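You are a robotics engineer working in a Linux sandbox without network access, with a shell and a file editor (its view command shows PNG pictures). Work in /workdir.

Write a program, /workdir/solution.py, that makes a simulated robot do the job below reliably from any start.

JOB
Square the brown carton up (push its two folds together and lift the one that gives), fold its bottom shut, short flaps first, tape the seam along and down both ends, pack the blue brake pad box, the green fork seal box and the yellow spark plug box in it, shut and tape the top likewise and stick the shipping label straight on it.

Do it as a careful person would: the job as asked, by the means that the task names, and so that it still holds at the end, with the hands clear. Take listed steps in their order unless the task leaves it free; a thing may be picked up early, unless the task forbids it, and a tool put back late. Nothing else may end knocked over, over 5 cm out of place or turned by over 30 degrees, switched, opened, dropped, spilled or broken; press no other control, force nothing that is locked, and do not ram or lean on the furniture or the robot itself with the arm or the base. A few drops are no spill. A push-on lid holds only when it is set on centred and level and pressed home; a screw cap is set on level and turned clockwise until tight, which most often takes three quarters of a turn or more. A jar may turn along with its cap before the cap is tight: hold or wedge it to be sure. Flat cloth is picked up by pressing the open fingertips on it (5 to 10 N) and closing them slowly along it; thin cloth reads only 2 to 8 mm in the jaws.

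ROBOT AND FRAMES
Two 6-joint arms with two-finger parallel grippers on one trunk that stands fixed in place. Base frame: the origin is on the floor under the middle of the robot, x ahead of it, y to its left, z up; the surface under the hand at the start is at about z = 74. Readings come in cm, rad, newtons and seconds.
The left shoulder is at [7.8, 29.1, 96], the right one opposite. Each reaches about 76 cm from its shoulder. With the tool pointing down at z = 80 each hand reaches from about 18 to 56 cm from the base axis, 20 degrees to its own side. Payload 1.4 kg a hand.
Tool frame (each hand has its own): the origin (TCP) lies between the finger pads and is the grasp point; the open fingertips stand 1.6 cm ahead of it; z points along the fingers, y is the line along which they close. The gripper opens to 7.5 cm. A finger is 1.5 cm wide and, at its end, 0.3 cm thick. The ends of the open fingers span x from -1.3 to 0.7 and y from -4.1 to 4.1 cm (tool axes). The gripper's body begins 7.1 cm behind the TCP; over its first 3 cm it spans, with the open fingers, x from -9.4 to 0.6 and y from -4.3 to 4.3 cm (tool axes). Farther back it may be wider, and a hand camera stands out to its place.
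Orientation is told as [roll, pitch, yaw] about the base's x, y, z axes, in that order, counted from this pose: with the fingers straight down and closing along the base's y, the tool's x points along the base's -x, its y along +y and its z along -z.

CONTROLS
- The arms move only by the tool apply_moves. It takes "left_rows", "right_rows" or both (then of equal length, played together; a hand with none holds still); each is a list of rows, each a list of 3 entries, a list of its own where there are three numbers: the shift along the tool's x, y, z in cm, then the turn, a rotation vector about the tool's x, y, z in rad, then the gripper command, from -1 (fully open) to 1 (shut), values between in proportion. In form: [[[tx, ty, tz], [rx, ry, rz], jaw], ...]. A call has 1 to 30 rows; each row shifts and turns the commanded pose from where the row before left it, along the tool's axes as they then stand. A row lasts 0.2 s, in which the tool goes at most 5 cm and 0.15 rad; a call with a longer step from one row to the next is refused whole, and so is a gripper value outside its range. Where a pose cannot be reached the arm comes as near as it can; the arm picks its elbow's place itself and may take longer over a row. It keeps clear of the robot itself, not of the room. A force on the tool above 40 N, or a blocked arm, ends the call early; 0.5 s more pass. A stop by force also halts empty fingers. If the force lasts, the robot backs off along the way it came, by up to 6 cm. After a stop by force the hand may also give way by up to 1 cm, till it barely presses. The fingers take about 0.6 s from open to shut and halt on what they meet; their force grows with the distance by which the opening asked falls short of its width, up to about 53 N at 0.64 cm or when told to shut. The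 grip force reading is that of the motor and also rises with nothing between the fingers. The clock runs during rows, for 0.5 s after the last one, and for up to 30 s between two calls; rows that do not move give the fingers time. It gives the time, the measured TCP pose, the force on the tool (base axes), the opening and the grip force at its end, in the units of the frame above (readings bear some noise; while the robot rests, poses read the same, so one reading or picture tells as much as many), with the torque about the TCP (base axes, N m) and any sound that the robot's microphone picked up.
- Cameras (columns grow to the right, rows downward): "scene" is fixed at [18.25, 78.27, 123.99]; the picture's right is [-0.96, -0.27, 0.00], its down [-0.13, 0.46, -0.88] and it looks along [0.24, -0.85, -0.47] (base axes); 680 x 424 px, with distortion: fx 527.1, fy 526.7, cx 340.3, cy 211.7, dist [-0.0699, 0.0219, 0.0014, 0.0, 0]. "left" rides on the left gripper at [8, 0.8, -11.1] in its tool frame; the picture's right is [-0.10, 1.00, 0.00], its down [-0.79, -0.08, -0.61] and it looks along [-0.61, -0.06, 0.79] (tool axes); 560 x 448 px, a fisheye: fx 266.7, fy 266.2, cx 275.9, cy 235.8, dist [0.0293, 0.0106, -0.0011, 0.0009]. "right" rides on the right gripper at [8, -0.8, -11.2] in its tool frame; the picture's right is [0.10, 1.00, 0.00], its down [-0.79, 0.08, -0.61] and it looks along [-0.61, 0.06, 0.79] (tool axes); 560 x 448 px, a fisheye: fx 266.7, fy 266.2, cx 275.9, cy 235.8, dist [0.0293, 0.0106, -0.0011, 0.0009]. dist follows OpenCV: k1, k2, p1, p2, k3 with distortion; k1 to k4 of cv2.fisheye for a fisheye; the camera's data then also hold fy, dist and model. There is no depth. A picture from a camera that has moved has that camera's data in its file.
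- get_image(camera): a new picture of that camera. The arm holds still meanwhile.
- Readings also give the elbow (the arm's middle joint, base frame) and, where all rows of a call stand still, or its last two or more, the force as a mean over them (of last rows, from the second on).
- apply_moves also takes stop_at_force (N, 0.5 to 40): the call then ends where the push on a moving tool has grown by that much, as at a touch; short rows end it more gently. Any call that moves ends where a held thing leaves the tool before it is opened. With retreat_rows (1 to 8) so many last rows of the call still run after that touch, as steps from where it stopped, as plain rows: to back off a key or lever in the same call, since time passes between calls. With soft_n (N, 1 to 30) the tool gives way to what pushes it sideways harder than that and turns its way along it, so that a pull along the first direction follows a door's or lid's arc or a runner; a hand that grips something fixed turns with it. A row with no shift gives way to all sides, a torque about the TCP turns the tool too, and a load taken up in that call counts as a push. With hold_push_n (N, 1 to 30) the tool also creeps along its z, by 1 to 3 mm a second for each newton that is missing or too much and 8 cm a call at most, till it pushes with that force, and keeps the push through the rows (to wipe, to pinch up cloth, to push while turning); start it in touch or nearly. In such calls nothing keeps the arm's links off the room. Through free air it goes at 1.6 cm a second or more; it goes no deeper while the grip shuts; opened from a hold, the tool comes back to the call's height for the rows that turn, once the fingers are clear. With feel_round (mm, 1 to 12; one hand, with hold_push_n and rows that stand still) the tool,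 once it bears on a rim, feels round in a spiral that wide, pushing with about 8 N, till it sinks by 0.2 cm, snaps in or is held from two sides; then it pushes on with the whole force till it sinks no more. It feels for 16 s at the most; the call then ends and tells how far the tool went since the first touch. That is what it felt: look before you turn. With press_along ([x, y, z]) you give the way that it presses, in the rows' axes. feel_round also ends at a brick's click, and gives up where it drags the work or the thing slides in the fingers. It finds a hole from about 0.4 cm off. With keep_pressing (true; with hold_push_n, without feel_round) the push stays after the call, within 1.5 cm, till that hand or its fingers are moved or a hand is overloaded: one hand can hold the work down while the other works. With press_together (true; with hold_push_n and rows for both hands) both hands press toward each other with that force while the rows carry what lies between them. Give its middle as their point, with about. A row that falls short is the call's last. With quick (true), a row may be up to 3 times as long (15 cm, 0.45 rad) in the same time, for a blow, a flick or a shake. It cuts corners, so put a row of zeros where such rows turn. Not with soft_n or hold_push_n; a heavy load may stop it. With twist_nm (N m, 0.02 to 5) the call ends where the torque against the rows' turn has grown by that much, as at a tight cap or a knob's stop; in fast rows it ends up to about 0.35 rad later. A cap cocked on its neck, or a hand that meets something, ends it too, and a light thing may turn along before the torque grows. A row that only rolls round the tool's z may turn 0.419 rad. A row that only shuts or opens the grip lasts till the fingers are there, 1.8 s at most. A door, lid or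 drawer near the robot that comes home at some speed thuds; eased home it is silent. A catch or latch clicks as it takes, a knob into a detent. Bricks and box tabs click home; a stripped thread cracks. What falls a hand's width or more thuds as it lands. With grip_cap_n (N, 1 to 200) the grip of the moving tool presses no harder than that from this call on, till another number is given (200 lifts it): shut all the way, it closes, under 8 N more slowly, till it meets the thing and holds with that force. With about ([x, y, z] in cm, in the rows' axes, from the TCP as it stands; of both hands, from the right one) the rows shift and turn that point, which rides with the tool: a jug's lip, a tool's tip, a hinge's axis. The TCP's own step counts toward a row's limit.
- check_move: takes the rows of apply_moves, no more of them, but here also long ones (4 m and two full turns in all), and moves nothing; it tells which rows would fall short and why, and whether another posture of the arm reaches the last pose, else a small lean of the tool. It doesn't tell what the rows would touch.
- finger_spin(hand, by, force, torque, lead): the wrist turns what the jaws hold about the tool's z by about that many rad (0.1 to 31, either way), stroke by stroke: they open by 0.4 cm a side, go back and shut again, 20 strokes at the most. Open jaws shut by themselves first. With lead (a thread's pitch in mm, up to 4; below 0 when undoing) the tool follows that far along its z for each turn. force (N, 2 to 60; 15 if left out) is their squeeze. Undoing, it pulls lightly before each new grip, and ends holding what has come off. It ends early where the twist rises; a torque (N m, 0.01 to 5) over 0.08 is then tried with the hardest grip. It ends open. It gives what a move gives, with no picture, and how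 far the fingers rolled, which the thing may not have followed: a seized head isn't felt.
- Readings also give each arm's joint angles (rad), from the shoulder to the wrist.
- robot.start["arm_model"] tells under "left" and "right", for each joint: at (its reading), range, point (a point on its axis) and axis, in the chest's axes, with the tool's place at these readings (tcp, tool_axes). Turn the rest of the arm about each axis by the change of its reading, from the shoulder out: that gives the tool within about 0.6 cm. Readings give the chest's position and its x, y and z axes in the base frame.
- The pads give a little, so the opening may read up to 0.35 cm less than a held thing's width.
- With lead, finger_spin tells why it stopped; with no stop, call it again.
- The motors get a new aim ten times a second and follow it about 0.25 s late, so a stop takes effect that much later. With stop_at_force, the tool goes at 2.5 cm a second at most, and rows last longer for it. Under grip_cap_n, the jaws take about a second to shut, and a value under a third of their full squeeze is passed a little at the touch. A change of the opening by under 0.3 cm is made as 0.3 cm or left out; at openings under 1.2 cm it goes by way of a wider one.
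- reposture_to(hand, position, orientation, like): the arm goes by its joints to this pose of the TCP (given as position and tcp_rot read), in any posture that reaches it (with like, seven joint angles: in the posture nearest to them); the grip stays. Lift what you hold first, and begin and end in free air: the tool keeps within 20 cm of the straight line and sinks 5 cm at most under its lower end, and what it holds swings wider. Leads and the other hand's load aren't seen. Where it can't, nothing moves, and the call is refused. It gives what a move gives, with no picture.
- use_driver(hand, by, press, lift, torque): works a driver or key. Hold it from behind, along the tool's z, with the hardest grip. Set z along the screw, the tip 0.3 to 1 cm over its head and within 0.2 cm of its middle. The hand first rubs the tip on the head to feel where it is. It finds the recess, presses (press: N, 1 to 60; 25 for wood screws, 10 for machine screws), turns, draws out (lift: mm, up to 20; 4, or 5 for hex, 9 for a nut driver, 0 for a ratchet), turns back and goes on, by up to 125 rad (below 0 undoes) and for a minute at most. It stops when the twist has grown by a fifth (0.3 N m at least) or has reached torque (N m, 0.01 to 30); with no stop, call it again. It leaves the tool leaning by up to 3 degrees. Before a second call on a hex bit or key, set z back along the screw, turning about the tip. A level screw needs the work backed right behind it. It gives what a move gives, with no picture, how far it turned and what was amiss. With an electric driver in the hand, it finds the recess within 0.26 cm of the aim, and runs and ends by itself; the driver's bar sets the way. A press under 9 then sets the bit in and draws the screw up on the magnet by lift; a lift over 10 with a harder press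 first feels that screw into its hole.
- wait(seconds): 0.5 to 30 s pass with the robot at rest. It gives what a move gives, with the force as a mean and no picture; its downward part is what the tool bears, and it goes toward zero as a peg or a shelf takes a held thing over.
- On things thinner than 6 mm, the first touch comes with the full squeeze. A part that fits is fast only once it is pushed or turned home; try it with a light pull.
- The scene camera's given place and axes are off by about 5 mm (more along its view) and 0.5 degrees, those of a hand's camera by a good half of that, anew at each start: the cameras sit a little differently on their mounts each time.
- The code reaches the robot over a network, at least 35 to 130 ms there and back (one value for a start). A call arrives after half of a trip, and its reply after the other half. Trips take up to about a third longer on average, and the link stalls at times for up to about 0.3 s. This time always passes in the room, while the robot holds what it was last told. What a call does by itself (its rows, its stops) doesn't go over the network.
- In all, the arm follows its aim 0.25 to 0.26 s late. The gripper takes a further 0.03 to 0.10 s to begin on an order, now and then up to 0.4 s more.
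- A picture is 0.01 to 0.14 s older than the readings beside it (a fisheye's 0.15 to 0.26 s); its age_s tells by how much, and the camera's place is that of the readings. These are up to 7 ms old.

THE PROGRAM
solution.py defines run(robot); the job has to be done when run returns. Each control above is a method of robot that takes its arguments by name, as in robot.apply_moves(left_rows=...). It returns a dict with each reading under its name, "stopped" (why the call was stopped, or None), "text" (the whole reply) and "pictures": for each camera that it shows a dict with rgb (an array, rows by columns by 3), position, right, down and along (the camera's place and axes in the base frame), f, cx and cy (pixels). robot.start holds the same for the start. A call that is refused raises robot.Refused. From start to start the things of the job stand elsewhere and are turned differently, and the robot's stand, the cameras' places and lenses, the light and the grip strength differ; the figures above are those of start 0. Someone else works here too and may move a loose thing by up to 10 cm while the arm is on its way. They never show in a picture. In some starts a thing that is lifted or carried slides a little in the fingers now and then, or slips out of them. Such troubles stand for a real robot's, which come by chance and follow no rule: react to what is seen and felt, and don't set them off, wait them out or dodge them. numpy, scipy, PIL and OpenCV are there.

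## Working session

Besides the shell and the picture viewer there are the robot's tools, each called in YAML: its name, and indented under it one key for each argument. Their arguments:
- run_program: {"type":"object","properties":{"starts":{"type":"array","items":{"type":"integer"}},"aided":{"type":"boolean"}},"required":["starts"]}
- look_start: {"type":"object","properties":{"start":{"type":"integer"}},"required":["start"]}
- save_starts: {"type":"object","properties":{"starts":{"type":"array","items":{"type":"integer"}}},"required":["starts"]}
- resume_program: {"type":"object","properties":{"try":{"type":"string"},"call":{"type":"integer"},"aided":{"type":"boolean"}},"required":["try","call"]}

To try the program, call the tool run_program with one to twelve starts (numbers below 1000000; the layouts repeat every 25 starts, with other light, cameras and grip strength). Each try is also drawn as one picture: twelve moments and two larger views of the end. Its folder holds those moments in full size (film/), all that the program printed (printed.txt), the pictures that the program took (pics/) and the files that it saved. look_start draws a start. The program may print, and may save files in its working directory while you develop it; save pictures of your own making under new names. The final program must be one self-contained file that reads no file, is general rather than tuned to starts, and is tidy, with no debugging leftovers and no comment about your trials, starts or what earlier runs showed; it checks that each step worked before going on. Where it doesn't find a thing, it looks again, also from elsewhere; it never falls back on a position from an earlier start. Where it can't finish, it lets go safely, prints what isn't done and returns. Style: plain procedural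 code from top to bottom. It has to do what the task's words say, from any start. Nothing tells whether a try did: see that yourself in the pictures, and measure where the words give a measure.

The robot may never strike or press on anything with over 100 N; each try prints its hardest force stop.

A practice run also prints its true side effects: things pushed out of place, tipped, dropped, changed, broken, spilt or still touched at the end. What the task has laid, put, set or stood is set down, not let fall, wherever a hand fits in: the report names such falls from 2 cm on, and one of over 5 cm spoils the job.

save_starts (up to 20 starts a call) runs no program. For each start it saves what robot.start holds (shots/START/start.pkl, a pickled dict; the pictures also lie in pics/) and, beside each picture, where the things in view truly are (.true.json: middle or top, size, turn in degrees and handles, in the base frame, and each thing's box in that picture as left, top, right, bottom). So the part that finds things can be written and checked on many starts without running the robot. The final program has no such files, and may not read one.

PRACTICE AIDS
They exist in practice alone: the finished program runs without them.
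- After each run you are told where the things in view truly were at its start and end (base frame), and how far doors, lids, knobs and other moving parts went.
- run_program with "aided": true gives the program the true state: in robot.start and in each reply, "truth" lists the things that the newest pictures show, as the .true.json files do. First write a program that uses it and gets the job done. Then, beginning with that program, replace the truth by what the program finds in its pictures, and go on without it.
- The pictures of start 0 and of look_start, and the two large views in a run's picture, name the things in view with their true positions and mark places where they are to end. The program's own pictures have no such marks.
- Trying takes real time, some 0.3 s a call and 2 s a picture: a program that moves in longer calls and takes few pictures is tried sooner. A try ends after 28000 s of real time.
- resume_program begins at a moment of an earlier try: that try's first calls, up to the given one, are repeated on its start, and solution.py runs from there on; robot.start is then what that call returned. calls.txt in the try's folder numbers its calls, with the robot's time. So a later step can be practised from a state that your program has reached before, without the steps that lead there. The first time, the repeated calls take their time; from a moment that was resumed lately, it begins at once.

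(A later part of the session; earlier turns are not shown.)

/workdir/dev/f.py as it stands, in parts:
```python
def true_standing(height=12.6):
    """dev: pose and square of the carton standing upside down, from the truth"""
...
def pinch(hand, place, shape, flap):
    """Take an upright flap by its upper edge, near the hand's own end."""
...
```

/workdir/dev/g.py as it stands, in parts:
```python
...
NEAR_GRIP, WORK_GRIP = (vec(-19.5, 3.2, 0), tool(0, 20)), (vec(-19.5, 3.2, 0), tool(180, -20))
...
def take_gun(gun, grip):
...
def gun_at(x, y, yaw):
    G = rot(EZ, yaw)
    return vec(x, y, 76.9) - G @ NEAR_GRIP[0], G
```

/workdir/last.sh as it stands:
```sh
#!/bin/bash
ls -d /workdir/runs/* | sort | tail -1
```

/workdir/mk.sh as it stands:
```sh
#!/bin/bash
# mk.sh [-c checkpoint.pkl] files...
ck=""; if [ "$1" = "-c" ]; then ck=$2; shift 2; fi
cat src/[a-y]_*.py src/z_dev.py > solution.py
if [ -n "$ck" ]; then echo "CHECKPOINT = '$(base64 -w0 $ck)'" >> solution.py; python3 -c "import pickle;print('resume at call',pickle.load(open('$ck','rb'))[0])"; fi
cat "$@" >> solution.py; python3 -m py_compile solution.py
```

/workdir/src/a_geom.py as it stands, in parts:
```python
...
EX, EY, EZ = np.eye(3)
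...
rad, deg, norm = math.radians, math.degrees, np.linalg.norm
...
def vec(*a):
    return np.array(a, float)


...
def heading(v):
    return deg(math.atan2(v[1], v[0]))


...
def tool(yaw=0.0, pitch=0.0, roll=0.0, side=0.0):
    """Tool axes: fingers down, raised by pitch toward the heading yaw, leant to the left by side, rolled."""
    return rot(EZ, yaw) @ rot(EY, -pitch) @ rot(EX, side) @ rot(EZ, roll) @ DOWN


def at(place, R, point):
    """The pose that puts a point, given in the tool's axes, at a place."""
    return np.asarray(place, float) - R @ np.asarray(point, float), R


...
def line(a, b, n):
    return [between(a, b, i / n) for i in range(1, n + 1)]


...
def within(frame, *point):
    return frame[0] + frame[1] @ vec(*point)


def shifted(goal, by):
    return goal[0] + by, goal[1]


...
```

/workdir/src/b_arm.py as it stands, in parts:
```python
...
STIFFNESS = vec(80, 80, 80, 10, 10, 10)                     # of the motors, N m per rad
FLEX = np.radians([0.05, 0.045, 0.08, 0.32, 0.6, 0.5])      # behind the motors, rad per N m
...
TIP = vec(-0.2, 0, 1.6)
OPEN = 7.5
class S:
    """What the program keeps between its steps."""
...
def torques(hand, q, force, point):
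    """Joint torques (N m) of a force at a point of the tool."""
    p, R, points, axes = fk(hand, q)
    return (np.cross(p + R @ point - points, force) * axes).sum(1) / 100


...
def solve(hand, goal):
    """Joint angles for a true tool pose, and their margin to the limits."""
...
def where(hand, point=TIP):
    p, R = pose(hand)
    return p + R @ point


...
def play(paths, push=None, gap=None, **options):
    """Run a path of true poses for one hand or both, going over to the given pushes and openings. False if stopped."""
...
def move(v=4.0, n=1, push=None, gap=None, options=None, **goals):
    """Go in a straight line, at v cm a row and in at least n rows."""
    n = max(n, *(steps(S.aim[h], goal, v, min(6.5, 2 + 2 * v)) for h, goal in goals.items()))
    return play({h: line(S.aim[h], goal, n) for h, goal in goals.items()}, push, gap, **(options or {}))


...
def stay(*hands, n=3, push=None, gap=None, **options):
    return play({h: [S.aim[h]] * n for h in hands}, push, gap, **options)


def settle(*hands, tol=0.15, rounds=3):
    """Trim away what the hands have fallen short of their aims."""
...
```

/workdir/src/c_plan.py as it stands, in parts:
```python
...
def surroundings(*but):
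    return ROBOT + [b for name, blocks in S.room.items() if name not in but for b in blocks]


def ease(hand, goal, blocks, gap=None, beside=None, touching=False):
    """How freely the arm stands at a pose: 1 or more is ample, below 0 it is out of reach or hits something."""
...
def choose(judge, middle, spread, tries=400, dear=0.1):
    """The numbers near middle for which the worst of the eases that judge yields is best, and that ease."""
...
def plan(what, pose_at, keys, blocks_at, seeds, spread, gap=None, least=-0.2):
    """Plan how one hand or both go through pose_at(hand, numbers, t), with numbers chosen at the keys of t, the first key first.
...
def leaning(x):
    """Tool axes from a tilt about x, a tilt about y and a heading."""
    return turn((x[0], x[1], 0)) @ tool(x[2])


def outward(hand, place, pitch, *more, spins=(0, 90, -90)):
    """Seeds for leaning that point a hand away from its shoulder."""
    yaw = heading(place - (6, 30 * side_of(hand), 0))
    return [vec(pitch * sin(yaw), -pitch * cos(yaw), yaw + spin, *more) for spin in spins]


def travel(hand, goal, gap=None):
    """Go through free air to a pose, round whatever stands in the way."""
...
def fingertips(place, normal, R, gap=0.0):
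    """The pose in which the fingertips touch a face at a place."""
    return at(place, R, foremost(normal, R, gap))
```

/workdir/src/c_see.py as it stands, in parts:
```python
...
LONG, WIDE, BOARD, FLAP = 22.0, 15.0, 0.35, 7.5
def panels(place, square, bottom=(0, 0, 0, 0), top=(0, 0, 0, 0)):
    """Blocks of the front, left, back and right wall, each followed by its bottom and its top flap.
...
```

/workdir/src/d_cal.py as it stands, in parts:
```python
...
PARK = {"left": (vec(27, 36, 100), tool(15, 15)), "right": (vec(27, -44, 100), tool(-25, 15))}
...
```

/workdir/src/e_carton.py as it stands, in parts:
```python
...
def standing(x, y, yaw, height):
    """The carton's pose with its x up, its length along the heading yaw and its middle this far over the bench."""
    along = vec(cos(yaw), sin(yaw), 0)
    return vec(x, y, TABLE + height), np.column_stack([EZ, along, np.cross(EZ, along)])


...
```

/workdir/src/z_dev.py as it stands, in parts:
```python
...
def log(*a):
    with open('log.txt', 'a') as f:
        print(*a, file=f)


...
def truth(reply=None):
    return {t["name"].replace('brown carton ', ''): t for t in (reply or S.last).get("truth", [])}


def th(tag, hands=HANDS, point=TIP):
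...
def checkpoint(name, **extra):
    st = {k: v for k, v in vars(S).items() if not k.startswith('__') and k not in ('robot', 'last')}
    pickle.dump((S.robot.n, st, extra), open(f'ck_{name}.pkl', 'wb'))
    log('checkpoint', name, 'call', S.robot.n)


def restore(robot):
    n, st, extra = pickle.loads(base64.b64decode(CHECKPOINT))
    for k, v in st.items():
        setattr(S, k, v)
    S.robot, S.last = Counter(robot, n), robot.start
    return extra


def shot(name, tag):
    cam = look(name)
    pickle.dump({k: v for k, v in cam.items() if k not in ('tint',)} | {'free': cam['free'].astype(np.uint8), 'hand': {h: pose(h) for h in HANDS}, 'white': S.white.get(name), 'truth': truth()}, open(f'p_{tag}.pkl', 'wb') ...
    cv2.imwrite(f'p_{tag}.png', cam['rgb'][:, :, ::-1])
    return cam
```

```bash
cd /workdir && cat $(./last.sh)/log.txt | cut -c1-230
```

```text
gun    #180 [35.2, -16.4, 86.6] -74.0 90 bb=-1 rb=99 bt=1 lw=87 R[ 48.2 -53.5  79.3] e[-0.1  0.  -0.2] F[ 0  0 -7] g2.2
crimp right 1 [10.17  7.38  3.1 ] 0.9316571885035582
k1     #193 [35.2, -16.4, 86.6] -74.0 90 bb=-1 lb=86 rb=95 bt=1 lt=1 lw=87 R[36.8 -7.  91.6] e[-0.1 -0.1  0.6] F[1 1 2] g6.0
k2     #194 [35.2, -16.4, 86.6] -74.0 90 bb=-1 lb=119 rb=95 bt=1 lt=1 lw=88 R[36.9 -6.9 88.4] e[-0.  -0.1  0.6] F[0 0 3] g6.0
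k3     #195 [35.1, -16.3, 86.6] -75.0 90 bb=-1 lb=132 rb=95 bt=1 lt=1 lw=87 R[36.8 -6.6 88.2] e[-0.  -0.1  0.2] F[-3 -4  0] g3.7
   !! 196 stopped in row 4 (right hand): the held thing left the tool; the commanded pose is now the measured one stopped in row 4 (right hand): the held thing left the tool; the commanded pose is now the measured one
k4     #196 [35.0, -16.4, 86.6] -75.0 90 bb=-1 lb=152 rb=95 bt=1 lt=1 lw=87 R[36.6 -5.9 88.1] e[ 0. -0. -0.] F[0 1 0] g2.0
held6  #197 [35.0, -16.4, 86.6] -75.0 90 bb=-1 lb=152 rb=95 bt=1 lt=1 lw=87 L[26.2 36.3 98.1] e[-1.3  0.2 -0.4] F[1 0 0] g7.3 R[36.6 -5.9 88.1] e[ 0. -0. -0.] F[ 1 -1  0] g2.0
free   #199 [34.8, -15.8, 86.6] -77.0 90 bb=-1 lb=95 rb=95 bt=1 lt=1 lw=87 R[36.9 -6.9 94.4] e[ 0.  -0.  -0.5] F[ 0  0 -2] g6.0
checkpoint short4 call 200
plan fold the flaps 0.4 -15:[[-19, -33, -141, -1], [22, -31, 110, 0]] 0:[[-22, -30, -149, 0], [14, -32, 114, 0]] 30:[[-33, -10, -152, 0], [18, -35, 112, 0]] 60:[[-40, -4, -141, 0], [23, -36, 111, 1]] 90:[[-42, -1, -143, 0], [25, -
ready  #206 [34.8, -16.2, 86.6] -78.0 90 lb=91 rb=95 lt=1 lw=87 L[ 52.2 -13.   98.4] e[ 0.2 -0.2  0.4] F[-1  1  1] g0.0 R[ 32.6 -16.4  97.6] e[ 0.1 -0.1  0. ] F[0 0 1] g0.0
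a15    #207 [35.0, -16.5, 86.6] -73.0 90 bb=9 fb=8 lb=91 rb=95 bt=2 lt=1 lw=87 L[ 49.9 -13.3  98.4] e[0.8 0.3 0.7] F[-2  5 -1] g0.0 R[ 34.9 -16.1  97. ] e[-0.7 -0.4 -0.4] F[-4 -1  2] g0.0
a40    #208 [36.1, -16.2, 86.6] -73.0 90 bb=33 fb=8 lb=91 rb=95 bt=9 lt=1 lw=87 L[ 48.  -14.1  97.2] e[0.7 0.3 1.2] F[ 7 -2  5] g0.0 R[ 35.9 -16.7  94.1] e[-1.7 -1.1 -1.8] F[-6 -1  4] g0.0
a65    #209 [36.9, -16.0, 86.6] -73.0 90 bb=56 fb=2 lb=91 rb=95 bt=6 ft=-2 lt=1 lw=88 L[ 47.  -14.3  95.2] e[ 1.1 -0.1  1.3] F[ 7 -3  5] g0.0 R[ 36.7 -16.9  91.7] e[-2.1 -0.9 -2.3] F[-5 -1  5] g0.0
a90    #210 [38.9, -15.9, 86.6] -71.0 90 bb=72 fb=2 lb=91 rb=95 bt=12 ft=-9 lt=1 lw=89 L[ 47.1 -13.8  93.8] e[2.5 0.1 1.5] F[ 6 -4  4] g0.0 R[ 38.7 -17.   91.7] e[-0.9  0.4 -0.5] F[-7  1 11] g0.0
held6  #211 [39.0, -15.9, 86.6] -71.0 90 bb=72 fb=2 lb=91 rb=95 bt=12 ft=-9 lt=1 lw=89 L[ 47.1 -13.8  93.8] e[2.5 0.1 1.5] F[ 6 -4  4] g0.0 R[ 38.7 -17.   91.6] e[-0.8  0.3 -0.5] F[-8  0 10] g0.0
free   #212 [37.9, -16.3, 86.6] -70.0 90 bb=42 fb=1 lb=91 rb=95 lt=1 lw=87 L[ 47.8 -14.3  97.3] e[-0.1  0.   0.6] F[-5  4 -2] g0.0 R[ 36.9 -15.5  96.7] e[-0.   0.2  0. ] F[ 1  0 -2] g0.0
end    #214 [38.8, -14.8, 86.6] -68.0 90 bb=41 fb=1 lb=91 rb=95 lw=88 L[26.9 36.2 98.2] e[-0.7  0.1 -0.3] F[2 0 1] g7.5 R[ 27.5 -44.3  98.5] e[-0. -0. -0.] F[-3  1 -3] g7.5
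checkpoint long call 214
```

```bash
cd /workdir && cp runs/049_start1/ck_long.pkl . && cat >> dev/f.py <<'EOF'


FAR, LEFT, NEAR, RIGHT = range(4)

def bent_up(shape, **angles):
    upper = list(shape[2])
    for k, a in angles.items():
        upper[int(k[1])] = a
    return shape[0], shape[1], tuple(upper)

def on_flap(place, shape, flap, angle, reach, aside):
    """A point on an upper flap's outer face and that face's normal; below 0 the angle stands for a way off."""
    c, A, _ = panels(place, shape[0], shape[1], [max(angle, 0)] * 4)[3 * flap + 2]
    return c + A @ vec(reach - FLAP / 2, 0, min(angle, 0) / 10 - BOARD / 2) + aside * A[:, 1] * np.sign(A[:, 1] @ (place[1][:, 1] + place[1][:, 2])), -A[:, 2]

def shut_long(place, shape):
    along = place[1][:, 1]
    fixed = surroundings("carton")
    def state(far, near):
        return panels(place, shape[0], shape[1], (max(far, 0), 92, max(near, 0), 92))
    def left_pose(x, angle):
        R = tool(heading(-along), x[0])
        return at(on_flap(place, shape, NEAR, angle, np.interp(angle, (0, 45, 90), (5.6, 6.4, 4.8)), x[1])[0], R, TIP - 2.75 * EY)
    def judge(x):
        yield (x[1] - 2.5)
        yield (7.5 - x[1])
        for angle in (0, 90):
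            yield ease('left', left_pose(x, angle), fixed + [b for i, b in enumerate(state(angle, angle)) if i != 8], 5.5, touching=True)
    xl, e = choose(judge, (42, 4.5), (10, 1.5)); log('left', xl, e)
    R = tool(heading(-along), xl[0])
    c, A, _ = state(0, 0)[8]
    grip = (c + A[:, 0] * (FLAP / 2 - 1.8) + along * xl[1], R)
    travel('left', shifted(grip, 4.5 * EZ), 4.0); settle('left')
    move(v=1, left=grip); settle('left')
    stay('left', n=6, gap=dict(left=0), grip_cap_n=40); th('pinch')
    S.push['left'] = (np.zeros(3), np.zeros(3))
    def face(angle, aside):
        return on_flap(place, shape, FAR, angle, np.interp(angle, (0, 45, 90), (5.8, 6.4, 5.6)), aside)
    def pose_at(hand, x, angle):
        return fingertips(*face(angle, np.interp(angle, (40, 90), (-2, -6.5))), leaning(x))
    route = plan('fold the far flap', pose_at, (90, 45, 0, -25), lambda a: fixed + [b for i, b in enumerate(state(a, 0)) if i != 2], {'right': outward('right', place[0], 15, spins=(0, 40))}, (10, 10, 25), 0)
    travel('right', shifted(route('right', -25), 3 * EZ), 0); move(v=1, right=route('right', -25)); settle('right')
    S.push['right'] = (np.zeros(3), TIP)
    stops = (-25, 0, 20, 45, 70, 90)
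    for a, b in zip(stops, stops[1:]):
        f = -4 * min(1, b / 20) * face(b, 0)[1]
        play(dict(right=[route('right', t) for t in np.linspace(a, b, 6)[1:]], left=[grip]), dict(right=f, left=-f * (1, 1, 0))); th('a%d' % b)
    stay('right', push=dict(right=-11 * EZ)); th('press')
    play(dict(left=line(grip, left_pose(xl, -3), 6)), gap=dict(left=5.5)); th('open')
    S.push['left'] = (np.zeros(3), TIP - 2.75 * EY)
    stops = (-3, 20, 45, 70, 90)
    for a, b in zip(stops, stops[1:]):
        f = -4 * on_flap(place, shape, NEAR, b, 6, 0)[1]
        play(dict(left=[left_pose(xl, t) for t in np.linspace(a, b, 6)[1:]]), dict(left=f)); th('b%d' % b)
    S.push['left'] = (S.push['left'][0], TIP)
    stay('left', 'right', n=5, push=dict(left=-13 * EZ, right=0 * EZ)); th('held')
    move(v=1, right=shifted(S.aim['right'], 5 * EZ)); th('off')
    S.room['carton'] = state(90, 90)
EOF
cat > dev/e20.py <<'EOF'

def run(robot):
    restore(robot)
    pl = standing(45.7, -12.65, 112, 12.6); shape = (92.3, (0,) * 4, (41, 92, 0, 95))
    if S.robot.start['time'] > 1 and 'brown carton' in truth():
        pl, sq = true_standing(); log(pl[0], sq)
    S.room['carton'] = panels(pl, *shape)
    shut_long(pl, shape)
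    travel('right', PARK['right'], OPEN)
    gun = gun_at(40, -62, 30)
    take_gun(gun, WORK_GRIP)
    checkpoint('shut', pl=pl)
    shot('scene', 'a')
EOF
./mk.sh -c ck_long.pkl dev/f.py dev/g.py dev/e20.py && time python3 dry.py 1; grep -v '^[a-z0-9]* *#' /tmp/dry/log.txt | cut -c1-250
```

```text
resume at call 214
1 FAIL Trouble('the right hand finds no free way') [(1189, 'shut_long(pl, shape)'), (1123, "travel('right', shifted(route('right', -25), 3 * EZ), 0); move(v=1, right=route('right', -25)); settle('right')"), (510, 'raise Trouble(f"the {hand} hand finds no free way")')]
left [42.   4.5] 1.0
plan fold the far flap 1.0 -25:[[10, -32, 31]] 0:[[9, -28, 30]] 45:[[3, -18, 28]] 90:[[6, -14, 24]]
real	0m12.300s
user	0m12.415s
sys	0m0.050s
```

```bash
cd /workdir && python3 - <<'EOF'
s=open('dev/f.py').read()
s=s.replace("return c + A @ vec(reach - FLAP / 2, 0, min(angle, 0) / 10 - BOARD / 2)","return c + A @ vec(reach - FLAP / 2 + max(0, -25 - angle) / 10, 0, np.clip(angle, -25, 0) / 10 - BOARD / 2)")
s=s.replace("(90, 45, 0, -25), lambda a: fixed + [b for i, b in enumerate(state(a, 0)) if i != 2]","(90, 45, 0, -25, -55), lambda a: fixed + [b for i, b in enumerate(state(a, 0)) if i != 2 or a < -30]")
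s=s.replace("travel('right', shifted(route('right', -25), 3 * EZ), 0)","travel('right', route('right', -55), 0)")
open('dev/f.py','w').write(s)
EOF
./mk.sh -c ck_long.pkl dev/f.py dev/g.py dev/e20.py && time python3 dry.py 1; grep -v '^[a-z0-9]* *#' /tmp/dry/log.txt | cut -c1-250
```

```text
resume at call 214
1 dry ok 24 calls 49 s
left [42.   4.5] 1.0
plan fold the far flap 1.0 -55:[[11, -35, 33]] -25:[[10, -32, 31]] 0:[[9, -28, 30]] 45:[[3, -18, 28]] 90:[[6, -14, 24]]
checkpoint shut call 238
real	0m1.171s
user	0m1.310s
sys	0m0.052s
```

resume_program:
  try: "049_start1"
  call: 214
  aided: true

```text
start 1: the program ran to its end; ended at 602 s after 39 calls; force stops 0; side effects: pc carton left bottom is still touched; pc gun is still touched; pc carton front bottom is still touched; picture: runs/050_start1/film.png
truly, at the start (base frame, cm): brown carton middle [48.0, -12.0, 74.2], turned -90.0 degrees; blue brake pad box middle [46.6, 25.2, 75.8], turned -9.0 degrees; brown carton inside top [43.5, -12.0, 81.8], turned -90.0 degrees; green fork seal box middle [43.9, 10.5, 75.7], turned -10.0 degrees; yellow spark plug box middle [45.8, 17.7, 75.7], turned -8.0 degrees; shipping label middle [59.9, 13.0, 81.5], turned -90.0 degrees; brown carton left bottom flap middle [39.5, -8.5, 74.8], turned to 0.0 degrees (shut 90.0, open 0.0); brown carton front bottom flap middle [39.1, -12.0, 74.2], turned to 0.0 degrees (shut 90.0, open 0.0); brown carton left wall middle [48.0, -8.5, 74.8], turned to 2.0 degrees (shut 90.0, open 0.0); brown carton back bottom flap middle [39.1, -27.0, 75.1], turned to 0.0 degrees (shut 90.0, open 0.0); brown carton right bottom flap middle [39.5, -30.5, 74.4], turned to -0.0 degrees (shut 90.0, open 0.0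); brown carton back wall middle [48.0, -27.0, 75.1], turned to 178.0 degrees (shut 90.0, open 0.0); brown carton left top flap middle [56.5, -8.5, 74.8], turned to 0.0 degrees (shut 90.0, open 0.0); brown carton front top flap middle [56.9, -12.0, 74.2], turned to 0.0 degrees (shut 90.0, open 0.0); brown carton right wall middle [48.0, -30.5, 74.4], turned to 2.0 degrees (shut 90.0, open 0.0); brown carton back top flap middle [56.9, -27.0, 75.1], turned to 0.0 degrees (shut 90.0, open 0.0)
truly, at the end (base frame, cm): brown carton middle [43.7, -12.9, 86.6], turned -72.0 degrees; blue brake pad box middle [46.6, 25.2, 75.8], turned -9.0 degrees; brown carton inside top [51.0, -10.5, 91.1], turned -72.0 degrees; yellow spark plug box middle [45.8, 17.7, 75.7], turned -8.0 degrees; brown carton left bottom flap middle [48.7, -2.8, 89.8], turned to 114.0 degrees (shut 90.0, open 0.0); red tape gun middle [44.0, -57.6, 81.0], turned 30.0 degrees; brown carton left wall middle [47.5, 0.4, 86.7], turned to 92.3 degrees (shut 90.0, open 0.0); brown carton front bottom flap middle [43.6, -12.9, 95.5], turned to -0.9 degrees (shut 90.0, open 0.0); brown carton back bottom flap middle [55.7, -8.3, 94.6], turned to 41.1 degrees (shut 90.0, open 0.0); brown carton left top flap middle [47.6, 0.4, 78.2], turned to 1.0 degrees (shut 90.0, open 0.0); brown carton front top flap middle [43.8, -12.8, 77.8], turned to 0.5 degrees (shut 90.0, open 0.0); brown carton right bottom flap middle [53.1, -17.3, 91.0], turned to 95.3 degrees (shut 90.0, open 0.0); brown carton back wall middle [58.2, -7.5, 86.7], turned to 87.7 degrees (shut 90.0, open 0.0); brown carton right wall middle [54.4, -20.8, 86.7], turned to 92.3 degrees (shut 90.0, open 0.0); brown carton right top flap middle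 [54.4, -20.8, 78.2], turned to -0.0 degrees (shut 90.0, open 0.0); orange spares tray middle [45.4, 17.8, 74.7], turned -99.0 degrees
truly, parts that move: brown carton left bottom flap turns from 90 (shut) to 0 (open) degrees: 0 at the start, 0 to 151.9 on the way, 114 at the end; brown carton front bottom flap turns from 90 (shut) to 0 (open) degrees: 0 at the start, -3 to 7.8 on the way, -0.9 at the end; brown carton left wall turns from 90 (shut) to 0 (open) degrees: 2 at the start, 2 to 92.4 on the way, 92.3 at the end; brown carton back bottom flap turns from 90 (shut) to 0 (open) degrees: 0 at the start, -1.2 to 72.4 on the way, 41.1 at the end; brown carton right bottom flap turns from 90 (shut) to 0 (open) degrees: -0 at the start, -0 to 116.8 on the way, 95.3 at the end; brown carton back wall turns from 90 (shut) to 0 (open) degrees: 178 at the start, 87.6 to 178 on the way, 87.7 at the end; brown carton left top flap turns from 90 (shut) to 0 (open) degrees: 0 at the start, 0 to 1.1 on the way, 1 at the end; brown carton front top flap turns from 90 (shut) to 0 (open) degrees: 0 at the start, -8.7 to 0.5 on the way, 0.5 at the end
```

```bash
cd /workdir && cat $(./last.sh)/log.txt | cut -c1-230
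```

```text
[ 45.82 -12.71  86.6 ] 92.3
left [42.   4.5] 1.0
pinch  #222 [39.0, -14.7, 86.6] -68.0 90 bb=41 lb=91 rb=95 lt=1 lw=88 L[ 37.5 -12.1  96.6] e[0.1 0.1 0.3] F[-3  1  0] g0.3 R[ 27.6 -44.3  98.6] e[ 0.  -0.   0.1] F[-1  1 -1] g7.5
plan fold the far flap 1.0 -55:[[12, -35, 34]] -25:[[11, -32, 33]] 0:[[9, -28, 32]] 45:[[3, -19, 29]] 90:[[6, -14, 23]]
a0     #228 [39.0, -14.7, 86.6] -68.0 90 bb=41 lb=91 rb=95 lt=1 lw=87 L[ 37.6 -12.1  96.6] e[0.2 0.1 0.3] F[-1  2  0] g0.3 R[ 54.6 -11.5  97.7] e[ 0.1  0.1 -0.2] F[6 2 2] g0.0
a20    #229 [40.8, -13.6, 86.7] -66.0 90 bb=41 fb=-2 lb=91 rb=95 lt=1 lw=87 L[ 39.  -11.2  96.6] e[1.6 1.  0.3] F[-2  2  0] g0.3 R[ 50.2 -13.3  97. ] e[-2.5 -0.9 -0.8] F[-4 -2 -1] g0.0
a45    #230 [40.9, -13.5, 86.7] -65.0 90 bb=41 fb=-2 lb=91 rb=95 lt=1 lw=87 L[ 39.  -11.2  96.7] e[1.7 1.  0.3] F[-3  3 -1] g0.3 R[ 48.3 -14.7  95.5] e[-2.3 -1.  -1.1] F[0 0 2] g0.0
a70    #231 [40.9, -13.5, 86.7] -65.0 90 bb=41 fb=-2 lb=91 rb=95 lt=1 lw=87 L[ 38.9 -11.4  96.7] e[1.5 0.9 0.3] F[0 1 0] g0.3 R[ 48.7 -17.   92.4] e[-1.7 -0.7 -1.7] F[4 2 1] g0.0
a90    #232 [40.9, -13.6, 86.7] -65.0 90 bb=41 fb=-2 lb=91 rb=95 lt=1 lw=87 L[ 38.8 -11.4  96.7] e[1.4 0.8 0.3] F[0 2 0] g0.3 R[ 49.5 -17.8  91.3] e[-1.4  0.2 -0.7] F[-9 -1  3] g0.0
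press  #233 [41.2, -13.6, 86.7] -65.0 90 bb=47 fb=-3 lb=91 rb=99 lt=1 lw=87 L[ 39.  -11.5  96.7] e[1.7 0.8 0.3] F[2 1 0] g0.3 R[ 49.2 -17.9  90.9] e[-1.7  0.1 -1.1] F[-4  1  9] g0.0
open   #234 [41.7, -13.6, 86.9] -64.0 91 bb=58 fb=-2 lb=91 rb=112 lt=1 lw=87 L[ 39.1 -10.2  97.6] e[0.1 0.  0.3] F[ 0  0 -2] g5.5 R[ 49. -18.  90.] e[-1.9 -0.1 -2. ] F[-2  1  6] g0.0
b20    #235 [42.7, -13.2, 86.6] -67.0 90 bb=58 lb=91 rb=113 lt=1 lw=89 L[42.8 -8.2 97. ] e[ 1.6  1.2 -0.3] F[-4  3 -1] g5.5 R[ 49.5 -18.1  89.8] e[-1.5 -0.1 -2.3] F[-2  2  5] g0.0
b45    #236 [43.8, -12.7, 86.6] -72.0 90 bb=56 fb=2 lb=91 rb=117 lt=1 lw=92 L[44.4 -7.3 95.5] e[ 0.9  1.2 -0.9] F[-3  1 -1] g5.5 R[ 49.6 -18.1  89.5] e[-1.3 -0.1 -2.6] F[0 2 5] g0.0
b70    #237 [43.9, -12.7, 86.6] -72.0 90 bb=56 fb=2 lb=92 rb=117 lt=1 lw=92 L[44.2 -6.5 91.9] e[-0.   1.6 -1.9] F[-1  0  2] g5.5 R[ 49.6 -18.1  89.5] e[-1.3 -0.1 -2.6] F[-2  1  5] g0.0
b90    #238 [43.9, -12.7, 86.6] -72.0 90 bb=56 fb=1 lb=96 rb=117 lt=1 lw=92 L[44.2 -7.  91.5] e[ 0.2  1.3 -0.3] F[ 1  3 10] g5.5 R[ 49.7 -18.1  89.4] e[-1.3 -0.1 -2.6] F[-1  1  5] g0.0
held   #239 [43.9, -12.8, 86.6] -72.0 90 bb=52 fb=-1 lb=112 rb=114 lt=1 lw=92 L[43.4 -6.6 90.8] e[-0.5  1.7 -1.1] F[ 0  5 16] g5.5 R[ 49.9 -18.   89.7] e[-1.  -0.  -2.4] F[-1  1  1] g0.0
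off    #240 [43.8, -12.8, 86.6] -72.0 90 bb=41 fb=-1 lb=113 rb=95 lt=1 lw=92 L[43.3 -6.7 90.8] e[-0.6  1.6 -1.1] F[ 0  6 17] g5.5 R[ 51.1 -17.7  97.3] e[0.1 0.3 0.3] F[-6 -2 -2] g0.0
gun    #252 [43.7, -12.9, 86.6] -72.0 90 bb=41 fb=-1 lb=114 rb=95 lt=1 lw=92 R[ 40.5 -61.9  79.2] e[ 0.2 -0.  -0.2] F[ 0 -1 -6] g2.2
checkpoint shut call 252
```

```bash
cd /workdir && cp runs/049_start1/ck_short4.pkl . && sed -i 's/pl = standing(45.7, -12.65, 112, 12.6); shape = (92.3, (0,) \* 4, (41, 92, 0, 95))/pl = standing(42, -14.3, 103, 12.6); shape = (92.5, (0,) * 4, (0, 92, 0, 95))/' dev/e20.py && python3 - <<'EOF'
s=open('/workdir/dev/f.py').read()
s=s.replace("dict(right=f, left=-f * (1, 1, 0))","dict(right=f, left=-0.6 * f * (1, 1, 0))")
s=s.replace("    S.push['left'] = (np.zeros(3), np.zeros(3))\n","    S.push['left'] = (np.zeros(3), np.zeros(3)); S.lag['left'] *= 0\n")
s=s.replace("    stay('right', push=dict(right=-11 * EZ)); th('press')","    S.lag['right'] *= 0; stay('right', push=dict(right=-11 * EZ)); th('press')")
open('/workdir/dev/f.py','w').write(s)
EOF
./mk.sh -c ck_short4.pkl dev/f.py dev/g.py dev/e20.py && time python3 dry.py 1; grep -v '^[a-z0-9]* *#' /tmp/dry/log.txt | cut -c1-250
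```

```text
resume at call 200
1 dry ok 24 calls 46 s
left [42.   4.5] 1.0
plan fold the far flap 1.0 -55:[[10, -27, 13]] -25:[[9, -23, 13]] 0:[[8, -19, 13]] 45:[[5, -12, 14]] 90:[[6, -14, 24]]
checkpoint shut call 224
real	0m1.121s
user	0m1.236s
sys	0m0.061s
```

resume_program:
  try: "049_start1"
  call: 200
  aided: true

```text
start 1: the program ran to its end; ended at 543 s after 35 calls; force stops 0; side effects: pc carton front bottom is still touched; pc gun is still touched; picture: runs/051_start1/film.png
truly, at the start (base frame, cm): brown carton middle [48.0, -12.0, 74.2], turned -90.0 degrees; blue brake pad box middle [46.6, 25.2, 75.8], turned -9.0 degrees; brown carton inside top [43.5, -12.0, 81.8], turned -90.0 degrees; green fork seal box middle [43.9, 10.5, 75.7], turned -10.0 degrees; yellow spark plug box middle [45.8, 17.7, 75.7], turned -8.0 degrees; shipping label middle [59.9, 13.0, 81.5], turned -90.0 degrees; brown carton left bottom flap middle [39.5, -8.5, 74.8], turned to 0.0 degrees (shut 90.0, open 0.0); brown carton front bottom flap middle [39.1, -12.0, 74.2], turned to 0.0 degrees (shut 90.0, open 0.0); brown carton left wall middle [48.0, -8.5, 74.8], turned to 2.0 degrees (shut 90.0, open 0.0); brown carton back bottom flap middle [39.1, -27.0, 75.1], turned to 0.0 degrees (shut 90.0, open 0.0); brown carton right bottom flap middle [39.5, -30.5, 74.4], turned to -0.0 degrees (shut 90.0, open 0.0); brown carton back wall middle [48.0, -27.0, 75.1], turned to 178.0 degrees (shut 90.0, open 0.0); brown carton left top flap middle [56.5, -8.5, 74.8], turned to 0.0 degrees (shut 90.0, open 0.0); brown carton front top flap middle [56.9, -12.0, 74.2], turned to 0.0 degrees (shut 90.0, open 0.0); brown carton right wall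 middle [48.0, -30.5, 74.4], turned to 2.0 degrees (shut 90.0, open 0.0); brown carton back top flap middle [56.9, -27.0, 75.1], turned to 0.0 degrees (shut 90.0, open 0.0)
truly, at the end (base frame, cm): brown carton middle [31.7, -14.0, 86.6], turned -100.0 degrees; blue brake pad box middle [46.6, 25.2, 75.8], turned -9.0 degrees; brown carton inside top [39.2, -15.4, 91.1], turned -100.0 degrees; yellow spark plug box middle [45.8, 17.7, 75.7], turned -8.0 degrees; brown carton left bottom flap middle [40.7, -8.0, 91.1], turned to 92.5 degrees (shut 90.0, open 0.0); brown carton front bottom flap middle [35.4, -14.7, 91.6], turned to 90.5 degrees (shut 90.0, open 0.0); brown carton left wall middle [41.3, -4.3, 86.6], turned to 91.2 degrees (shut 90.0, open 0.0); red tape gun middle [44.1, -57.5, 81.4], turned 30.0 degrees; brown carton back bottom flap middle [46.0, -16.4, 95.4], turned to 12.1 degrees (shut 90.0, open 0.0); brown carton back wall middle [46.9, -16.5, 86.6], turned to 88.8 degrees (shut 90.0, open 0.0); brown carton right bottom flap middle [37.8, -22.5, 90.9], turned to 95.1 degrees (shut 90.0, open 0.0); brown carton left top flap middle [41.3, -4.4, 78.1], turned to 1.1 degrees (shut 90.0, open 0.0); brown carton front top flap middle [32.3, -14.2, 77.7], turned to 8.7 degrees (shut 90.0, open 0.0); brown carton back top flap middle [46.9, -16.5, 77.8], turned to -0.6 degrees (shut 90.0, open 0.0); brown carton right wall middle [37.3, -26.3, 86.6], turned to 91.2 degrees (shut 90.0, open 0.0); brown carton right top flap middle [37.3, -26.3, 78.1], turned to -0.0 degrees (shut 90.0, open 0.0)
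truly, parts that move: brown carton left bottom flap turns from 90 (shut) to 0 (open) degrees: 0 at the start, 0 to 151.3 on the way, 92.5 at the end; brown carton front bottom flap turns from 90 (shut) to 0 (open) degrees: 0 at the start, -0.3 to 90.5 on the way, 90.5 at the end; brown carton left wall turns from 90 (shut) to 0 (open) degrees: 2 at the start, 2 to 92.4 on the way, 91.2 at the end; brown carton back bottom flap turns from 90 (shut) to 0 (open) degrees: 0 at the start, -1.2 to 26.4 on the way, 12.1 at the end; brown carton right bottom flap turns from 90 (shut) to 0 (open) degrees: -0 at the start, -0 to 98.8 on the way, 95.1 at the end; brown carton back wall turns from 90 (shut) to 0 (open) degrees: 178 at the start, 87.6 to 178 on the way, 88.8 at the end; brown carton left top flap turns from 90 (shut) to 0 (open) degrees: 0 at the start, 0 to 1.1 on the way, 1.1 at the end; brown carton front top flap turns from 90 (shut) to 0 (open) degrees: 0 at the start, -0.3 to 9.9 on the way, 8.7 at the end
```

```bash
cd /workdir && cat $(./last.sh)/log.txt | cut -c1-230
```

```text
[ 42.07 -14.54  86.6 ] 92.6
left [42.   4.5] 1.0
pinch  #208 [34.5, -15.3, 86.7] -78.0 90 bb=-1 lb=95 rb=95 lt=1 lw=87 L[ 33.7 -12.6  96.3] e[-0.1 -0.  -0.1] F[0 0 0] g0.3 R[ 27.1 -43.7  98.3] e[-0.4  0.6 -0.2] F[ 2 -1  0] g7.2
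plan fold the far flap 1.0 -55:[[8, -28, 14]] -25:[[7, -24, 14]] 0:[[6, -19, 14]] 45:[[4, -13, 14]] 90:[[6, -14, 23]]
a0     #214 [34.4, -15.2, 86.7] -78.0 90 bb=1 lb=91 rb=95 lt=1 lw=87 L[ 33.7 -12.5  96.4] e[-0.1  0.1  0. ] F[ 1 -1  0] g0.3 R[ 51.4 -14.9  97.6] e[ 0.5  0.1 -0.1] F[7 1 2] g0.0
a20    #215 [33.8, -15.3, 86.7] -79.0 89 bb=13 fb=2 lb=91 rb=95 ft=1 lt=1 lw=89 L[ 33.3 -12.5  96.3] e[-0.5  0.1 -0. ] F[-2 -1  1] g0.3 R[ 48.9 -15.2  97.6] e[-0.1  0.2 -0.1] F[9 1 4] g0.0
a45    #216 [33.2, -15.5, 86.7] -80.0 90 bb=17 fb=2 lb=91 rb=95 ft=3 lt=1 lw=90 L[ 32.9 -12.7  96.3] e[-0.9 -0.1 -0.1] F[-2 -1  0] g0.3 R[ 47.8 -15.5  97.2] e[1.2 0.9 0.7] F[7 3 8] g0.0
a70    #217 [32.8, -15.7, 86.6] -80.0 90 bb=22 fb=3 lb=91 rb=95 ft=2 lt=1 lw=87 L[ 32.6 -12.8  96.3] e[-1.2 -0.2 -0.1] F[-2 -3  0] g0.3 R[ 47.8 -17.1  95.2] e[1.9 1.7 1.1] F[5 2 6] g0.0
a90    #218 [32.5, -15.8, 86.6] -81.0 90 bb=25 fb=3 lb=91 rb=95 ft=3 lt=1 lw=87 L[ 32.4 -12.9  96.3] e[-1.4 -0.3 -0.1] F[ 0 -3 -1] g0.3 R[ 48.3 -18.2  93.5] e[2.1 2.4 1.4] F[5 5 7] g0.0
press  #219 [32.5, -15.8, 86.6] -81.0 90 bb=25 fb=3 lb=91 rb=95 ft=3 lt=1 lw=87 L[ 32.4 -12.9  96.3] e[-1.4 -0.3 -0.1] F[-1 -2  0] g0.3 R[ 48.3 -18.2  93.5] e[2.2 2.3 1.5] F[ 1  3 12] g0.0
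open   #220 [32.5, -15.8, 86.6] -81.0 90 bb=25 fb=3 lb=91 rb=95 ft=3 lt=1 lw=87 L[ 34.7 -11.3  96.9] e[-1.1 -0.3 -0.4] F[-4  1 -2] g5.5 R[ 48.3 -18.2  93.5] e[2.2 2.3 1.5] F[ 0  3 12] g0.0
b20    #221 [32.9, -14.3, 86.6] -100.0 90 bb=26 fb=12 lb=91 rb=95 ft=1 lt=1 lw=92 L[37.3 -9.9 96.9] e[-0.8  0.6 -0.5] F[-8  2  1] g5.5 R[ 48.2 -19.9  91.9] e[ 2.1  0.6 -0.1] F[4 1 6] g0.0
b45    #222 [33.0, -14.3, 86.6] -100.0 90 bb=26 fb=20 lb=91 rb=95 lt=1 lw=92 L[ 38.4 -10.1  96.6] e[-2.2 -0.2  0.2] F[-8  1  3] g5.5 R[ 48.3 -20.   91.9] e[ 2.2  0.5 -0.2] F[4 1 7] g0.0
b70    #223 [33.0, -14.3, 86.6] -100.0 90 bb=26 fb=52 lb=91 rb=95 lt=1 lw=92 L[ 40.4 -10.5  95.1] e[-0.8 -0.7  1.3] F[-3  0  8] g5.5 R[ 48.3 -20.   91.9] e[ 2.2  0.5 -0.2] F[4 1 8] g0.0
b90    #224 [31.9, -14.1, 86.6] -100.0 90 bb=24 fb=81 lb=91 rb=95 ft=7 lt=1 lw=92 L[ 40.4 -10.5  92.9] e[-0.6 -0.7  1.1] F[0 0 7] g5.5 R[ 47.3 -20.2  91.3] e[ 1.2  0.3 -0.7] F[4 0 5] g0.0
held   #225 [31.6, -14.0, 86.6] -100.0 90 bb=23 fb=90 lb=92 rb=95 ft=9 lt=1 lw=92 L[ 40.1 -10.5  92.2] e[-0.8 -0.7  0.3] F[ 2  2 17] g5.5 R[ 47.1 -20.2  91.2] e[ 1.   0.3 -0.9] F[2 0 1] g0.0
off    #226 [31.5, -14.0, 86.5] -100.0 90 bb=12 fb=90 lb=92 rb=95 ft=10 lt=1 lw=92 L[ 40.  -10.5  92.1] e[-0.9 -0.7  0.2] F[ 1  1 15] g5.5 R[ 46.2 -20.4  96.4] e[ 0.   0.1 -0.6] F[-3 -1 -2] g0.0
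gun    #234 [31.7, -14.0, 86.6] -100.0 90 bb=12 fb=90 lb=92 rb=95 ft=9 lt=1 lw=91 R[ 40.3 -62.   79.4] e[-0.1 -0.1  0.1] F[ 0  0 -6] g2.2
checkpoint shut call 234
```

```bash
cd /workdir && cat >> src/b_arm.py <<'EOF'


def wanting(hand):
    """The push that would make up for how far the hand's point of contact has fallen short of its aim."""
    q, point = solve(hand, S.aim[hand])[0], S.push[hand][1]
    J = np.array([torques(hand, q, axis, point) for axis in np.eye(3)])
    return np.linalg.solve(1e4 * (J * (1 / STIFFNESS + FLEX)) @ J.T / 100, within(S.aim[hand], *point) - where(hand, point))


def corrected(hand, most, gain=0.7):
    """The hand's push, changed so that it keeps to its path, and no greater than most."""
    push = S.push[hand][0] + gain * wanting(hand)
    return push * min(1, most / (norm(push) + 1e-9))
EOF
sed -i 's|np.linalg.solve(1e4 \* (J \* (1 / STIFFNESS + FLEX)) @ J.T / 100,|np.linalg.solve(100 * (J * (1 / STIFFNESS + FLEX)) @ J.T,|' src/b_arm.py
cat > dev/e21.py <<'EOF'

def run(robot):
    restore(robot)
    place = standing(42.07, -14.54, 102.5, 12.6); shape = (92.5, (0,) * 4, (0, 92, 0, 95))
    S.room['carton'] = panels(place, *shape)
    out = pinch('left', place, shape, FAR)
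    grip = S.aim['left']
    S.push['left'] = (np.zeros(3), np.zeros(3)); S.lag['left'] *= 0
    fixed = surroundings("carton")
    def state(far, near):
        return panels(place, shape[0], shape[1], (max(far, 0), 92, max(near, 0), 92))
    def face(angle):
        return on_flap(place, shape, NEAR, angle, np.interp(angle, (0, 45, 90), (5.8, 6.2, 5.6)), 0)
    route = plan('fold', lambda h, x, a: fingertips(*face(a), leaning(x)), (90, 45, 0, -25), lambda a: fixed + state(0, a), {'right': outward('right', place[0], 45, spins=(0,))}, (10, 10, 25), 0)
    travel('right', route('right', -25), 0); S.push['right'] = (np.zeros(3), TIP)
    move(v=1, right=route('right', -3)); settle('right')
    for a in [0, 4, 8, 12, 16, 20, 24, 28, 32, 36, 42, 48, 54, 60, 70, 80, 88, 88, 80, 70, 60, 50]:
        play(dict(right=[route('right', a)], left=[grip]), dict(right=corrected('right', 12), left=corrected('left', 10)))
        th('a%d' % a); log('      push', S.push['right'][0].round(1), S.push['left'][0].round(1), 'normal', round(-S.push['right'][0] @ face(a)[1], 1))
    checkpoint('near')
EOF
./mk.sh -c ck_short4.pkl dev/f.py dev/g.py dev/e21.py && time python3 dry.py 1; grep -v '^[a-z0-9 ]* *#' /tmp/dry/log.txt | head -4 | cut -c1-250
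```

```text
resume at call 200
1 dry ok 27 calls 27 s
pinch left [49.5   6.26] -1 1.0
plan fold 1.0 -25:[[18, -41, 23]] 0:[[18, -41, 23]] 45:[[18, -41, 23]] 90:[[18, -41, 23]]
      push [0. 0. 0.] [0. 0. 0.] normal 0.0
      push [0. 0. 0.] [0. 0. 0.] normal 0.0
real	0m0.588s
user	0m0.732s
sys	0m0.035s
```

resume_program:
  try: "049_start1"
  call: 200
  aided: true

```text
start 1: the program ran to its end; ended at 524 s after 35 calls; force stops 0; side effects: pc carton back bottom is still touched; pc carton front bottom is still touched; picture: runs/052_start1/film.png
truly, at the start (base frame, cm): brown carton middle [48.0, -12.0, 74.2], turned -90.0 degrees; blue brake pad box middle [46.6, 25.2, 75.8], turned -9.0 degrees; brown carton inside top [43.5, -12.0, 81.8], turned -90.0 degrees; green fork seal box middle [43.9, 10.5, 75.7], turned -10.0 degrees; yellow spark plug box middle [45.8, 17.7, 75.7], turned -8.0 degrees; shipping label middle [59.9, 13.0, 81.5], turned -90.0 degrees; brown carton left bottom flap middle [39.5, -8.5, 74.8], turned to 0.0 degrees (shut 90.0, open 0.0); brown carton front bottom flap middle [39.1, -12.0, 74.2], turned to 0.0 degrees (shut 90.0, open 0.0); brown carton left wall middle [48.0, -8.5, 74.8], turned to 2.0 degrees (shut 90.0, open 0.0); brown carton back bottom flap middle [39.1, -27.0, 75.1], turned to 0.0 degrees (shut 90.0, open 0.0); brown carton right bottom flap middle [39.5, -30.5, 74.4], turned to -0.0 degrees (shut 90.0, open 0.0); brown carton back wall middle [48.0, -27.0, 75.1], turned to 178.0 degrees (shut 90.0, open 0.0); brown carton left top flap middle [56.5, -8.5, 74.8], turned to 0.0 degrees (shut 90.0, open 0.0); brown carton front top flap middle [56.9, -12.0, 74.2], turned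 to 0.0 degrees (shut 90.0, open 0.0); brown carton right wall middle [48.0, -30.5, 74.4], turned to 2.0 degrees (shut 90.0, open 0.0); brown carton back top flap middle [56.9, -27.0, 75.1], turned to 0.0 degrees (shut 90.0, open 0.0)
truly, at the end (base frame, cm): brown carton middle [34.7, -15.7, 86.7], turned -77.0 degrees; blue brake pad box middle [46.6, 25.2, 75.8], turned -9.0 degrees; green fork seal box middle [43.9, 10.5, 75.7], turned -10.0 degrees; yellow spark plug box middle [45.8, 17.7, 75.7], turned -8.0 degrees; shipping label middle [59.9, 13.0, 81.5], turned -90.0 degrees; brown carton front bottom flap middle [35.2, -15.5, 95.5], turned to 9.2 degrees (shut 90.0, open 0.0); brown carton back bottom flap middle [49.8, -12.7, 95.6], turned to -1.1 degrees (shut 90.0, open 0.0); brown carton left bottom flap middle [40.5, -7.0, 91.3], turned to 90.8 degrees (shut 90.0, open 0.0); brown carton right bottom flap middle [43.9, -21.4, 91.0], turned to 95.1 degrees (shut 90.0, open 0.0); brown carton back wall middle [49.8, -12.7, 86.7], turned to 91.5 degrees (shut 90.0, open 0.0); brown carton left wall middle [39.8, -3.2, 86.7], turned to 88.5 degrees (shut 90.0, open 0.0); brown carton right wall middle [44.7, -25.1, 86.7], turned to 88.5 degrees (shut 90.0, open 0.0); brown carton front top flap middle [34.7, -15.6, 77.8], turned to 0.2 degrees (shut 90.0, open 0.0); brown carton back top flap middle [49.7, -12.7, 77.8], turned to 1.2 degrees (shut 90.0, open 0.0); brown carton left top flap middle [39.9, -3.3, 78.2], turned to 1.1 degrees (shut 90.0, open 0.0); brown carton right top flap middle [44.7, -25.1, 78.2], turned to -0.0 degrees (shut 90.0, open 0.0)
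truly, parts that move: brown carton left bottom flap turns from 90 (shut) to 0 (open) degrees: 0 at the start, 0 to 95 on the way, 90.8 at the end; brown carton front bottom flap turns from 90 (shut) to 0 (open) degrees: 0 at the start, 0 to 55.4 on the way, 9.2 at the end; brown carton left wall turns from 90 (shut) to 0 (open) degrees: 2 at the start, 2 to 88.8 on the way, 88.5 at the end; brown carton back bottom flap turns from 90 (shut) to 0 (open) degrees: 0 at the start, -4.4 to 3.5 on the way, -1.1 at the end; brown carton right bottom flap turns from 90 (shut) to 0 (open) degrees: -0 at the start, -0 to 95.3 on the way, 95.1 at the end; brown carton back wall turns from 90 (shut) to 0 (open) degrees: 178 at the start, 91.2 to 178 on the way, 91.5 at the end; brown carton left top flap turns from 90 (shut) to 0 (open) degrees: 0 at the start, 0 to 1.1 on the way, 1.1 at the end; brown carton front top flap turns from 90 (shut) to 0 (open) degrees: 0 at the start, -0.3 to 1.5 on the way, 0.2 at the end
```

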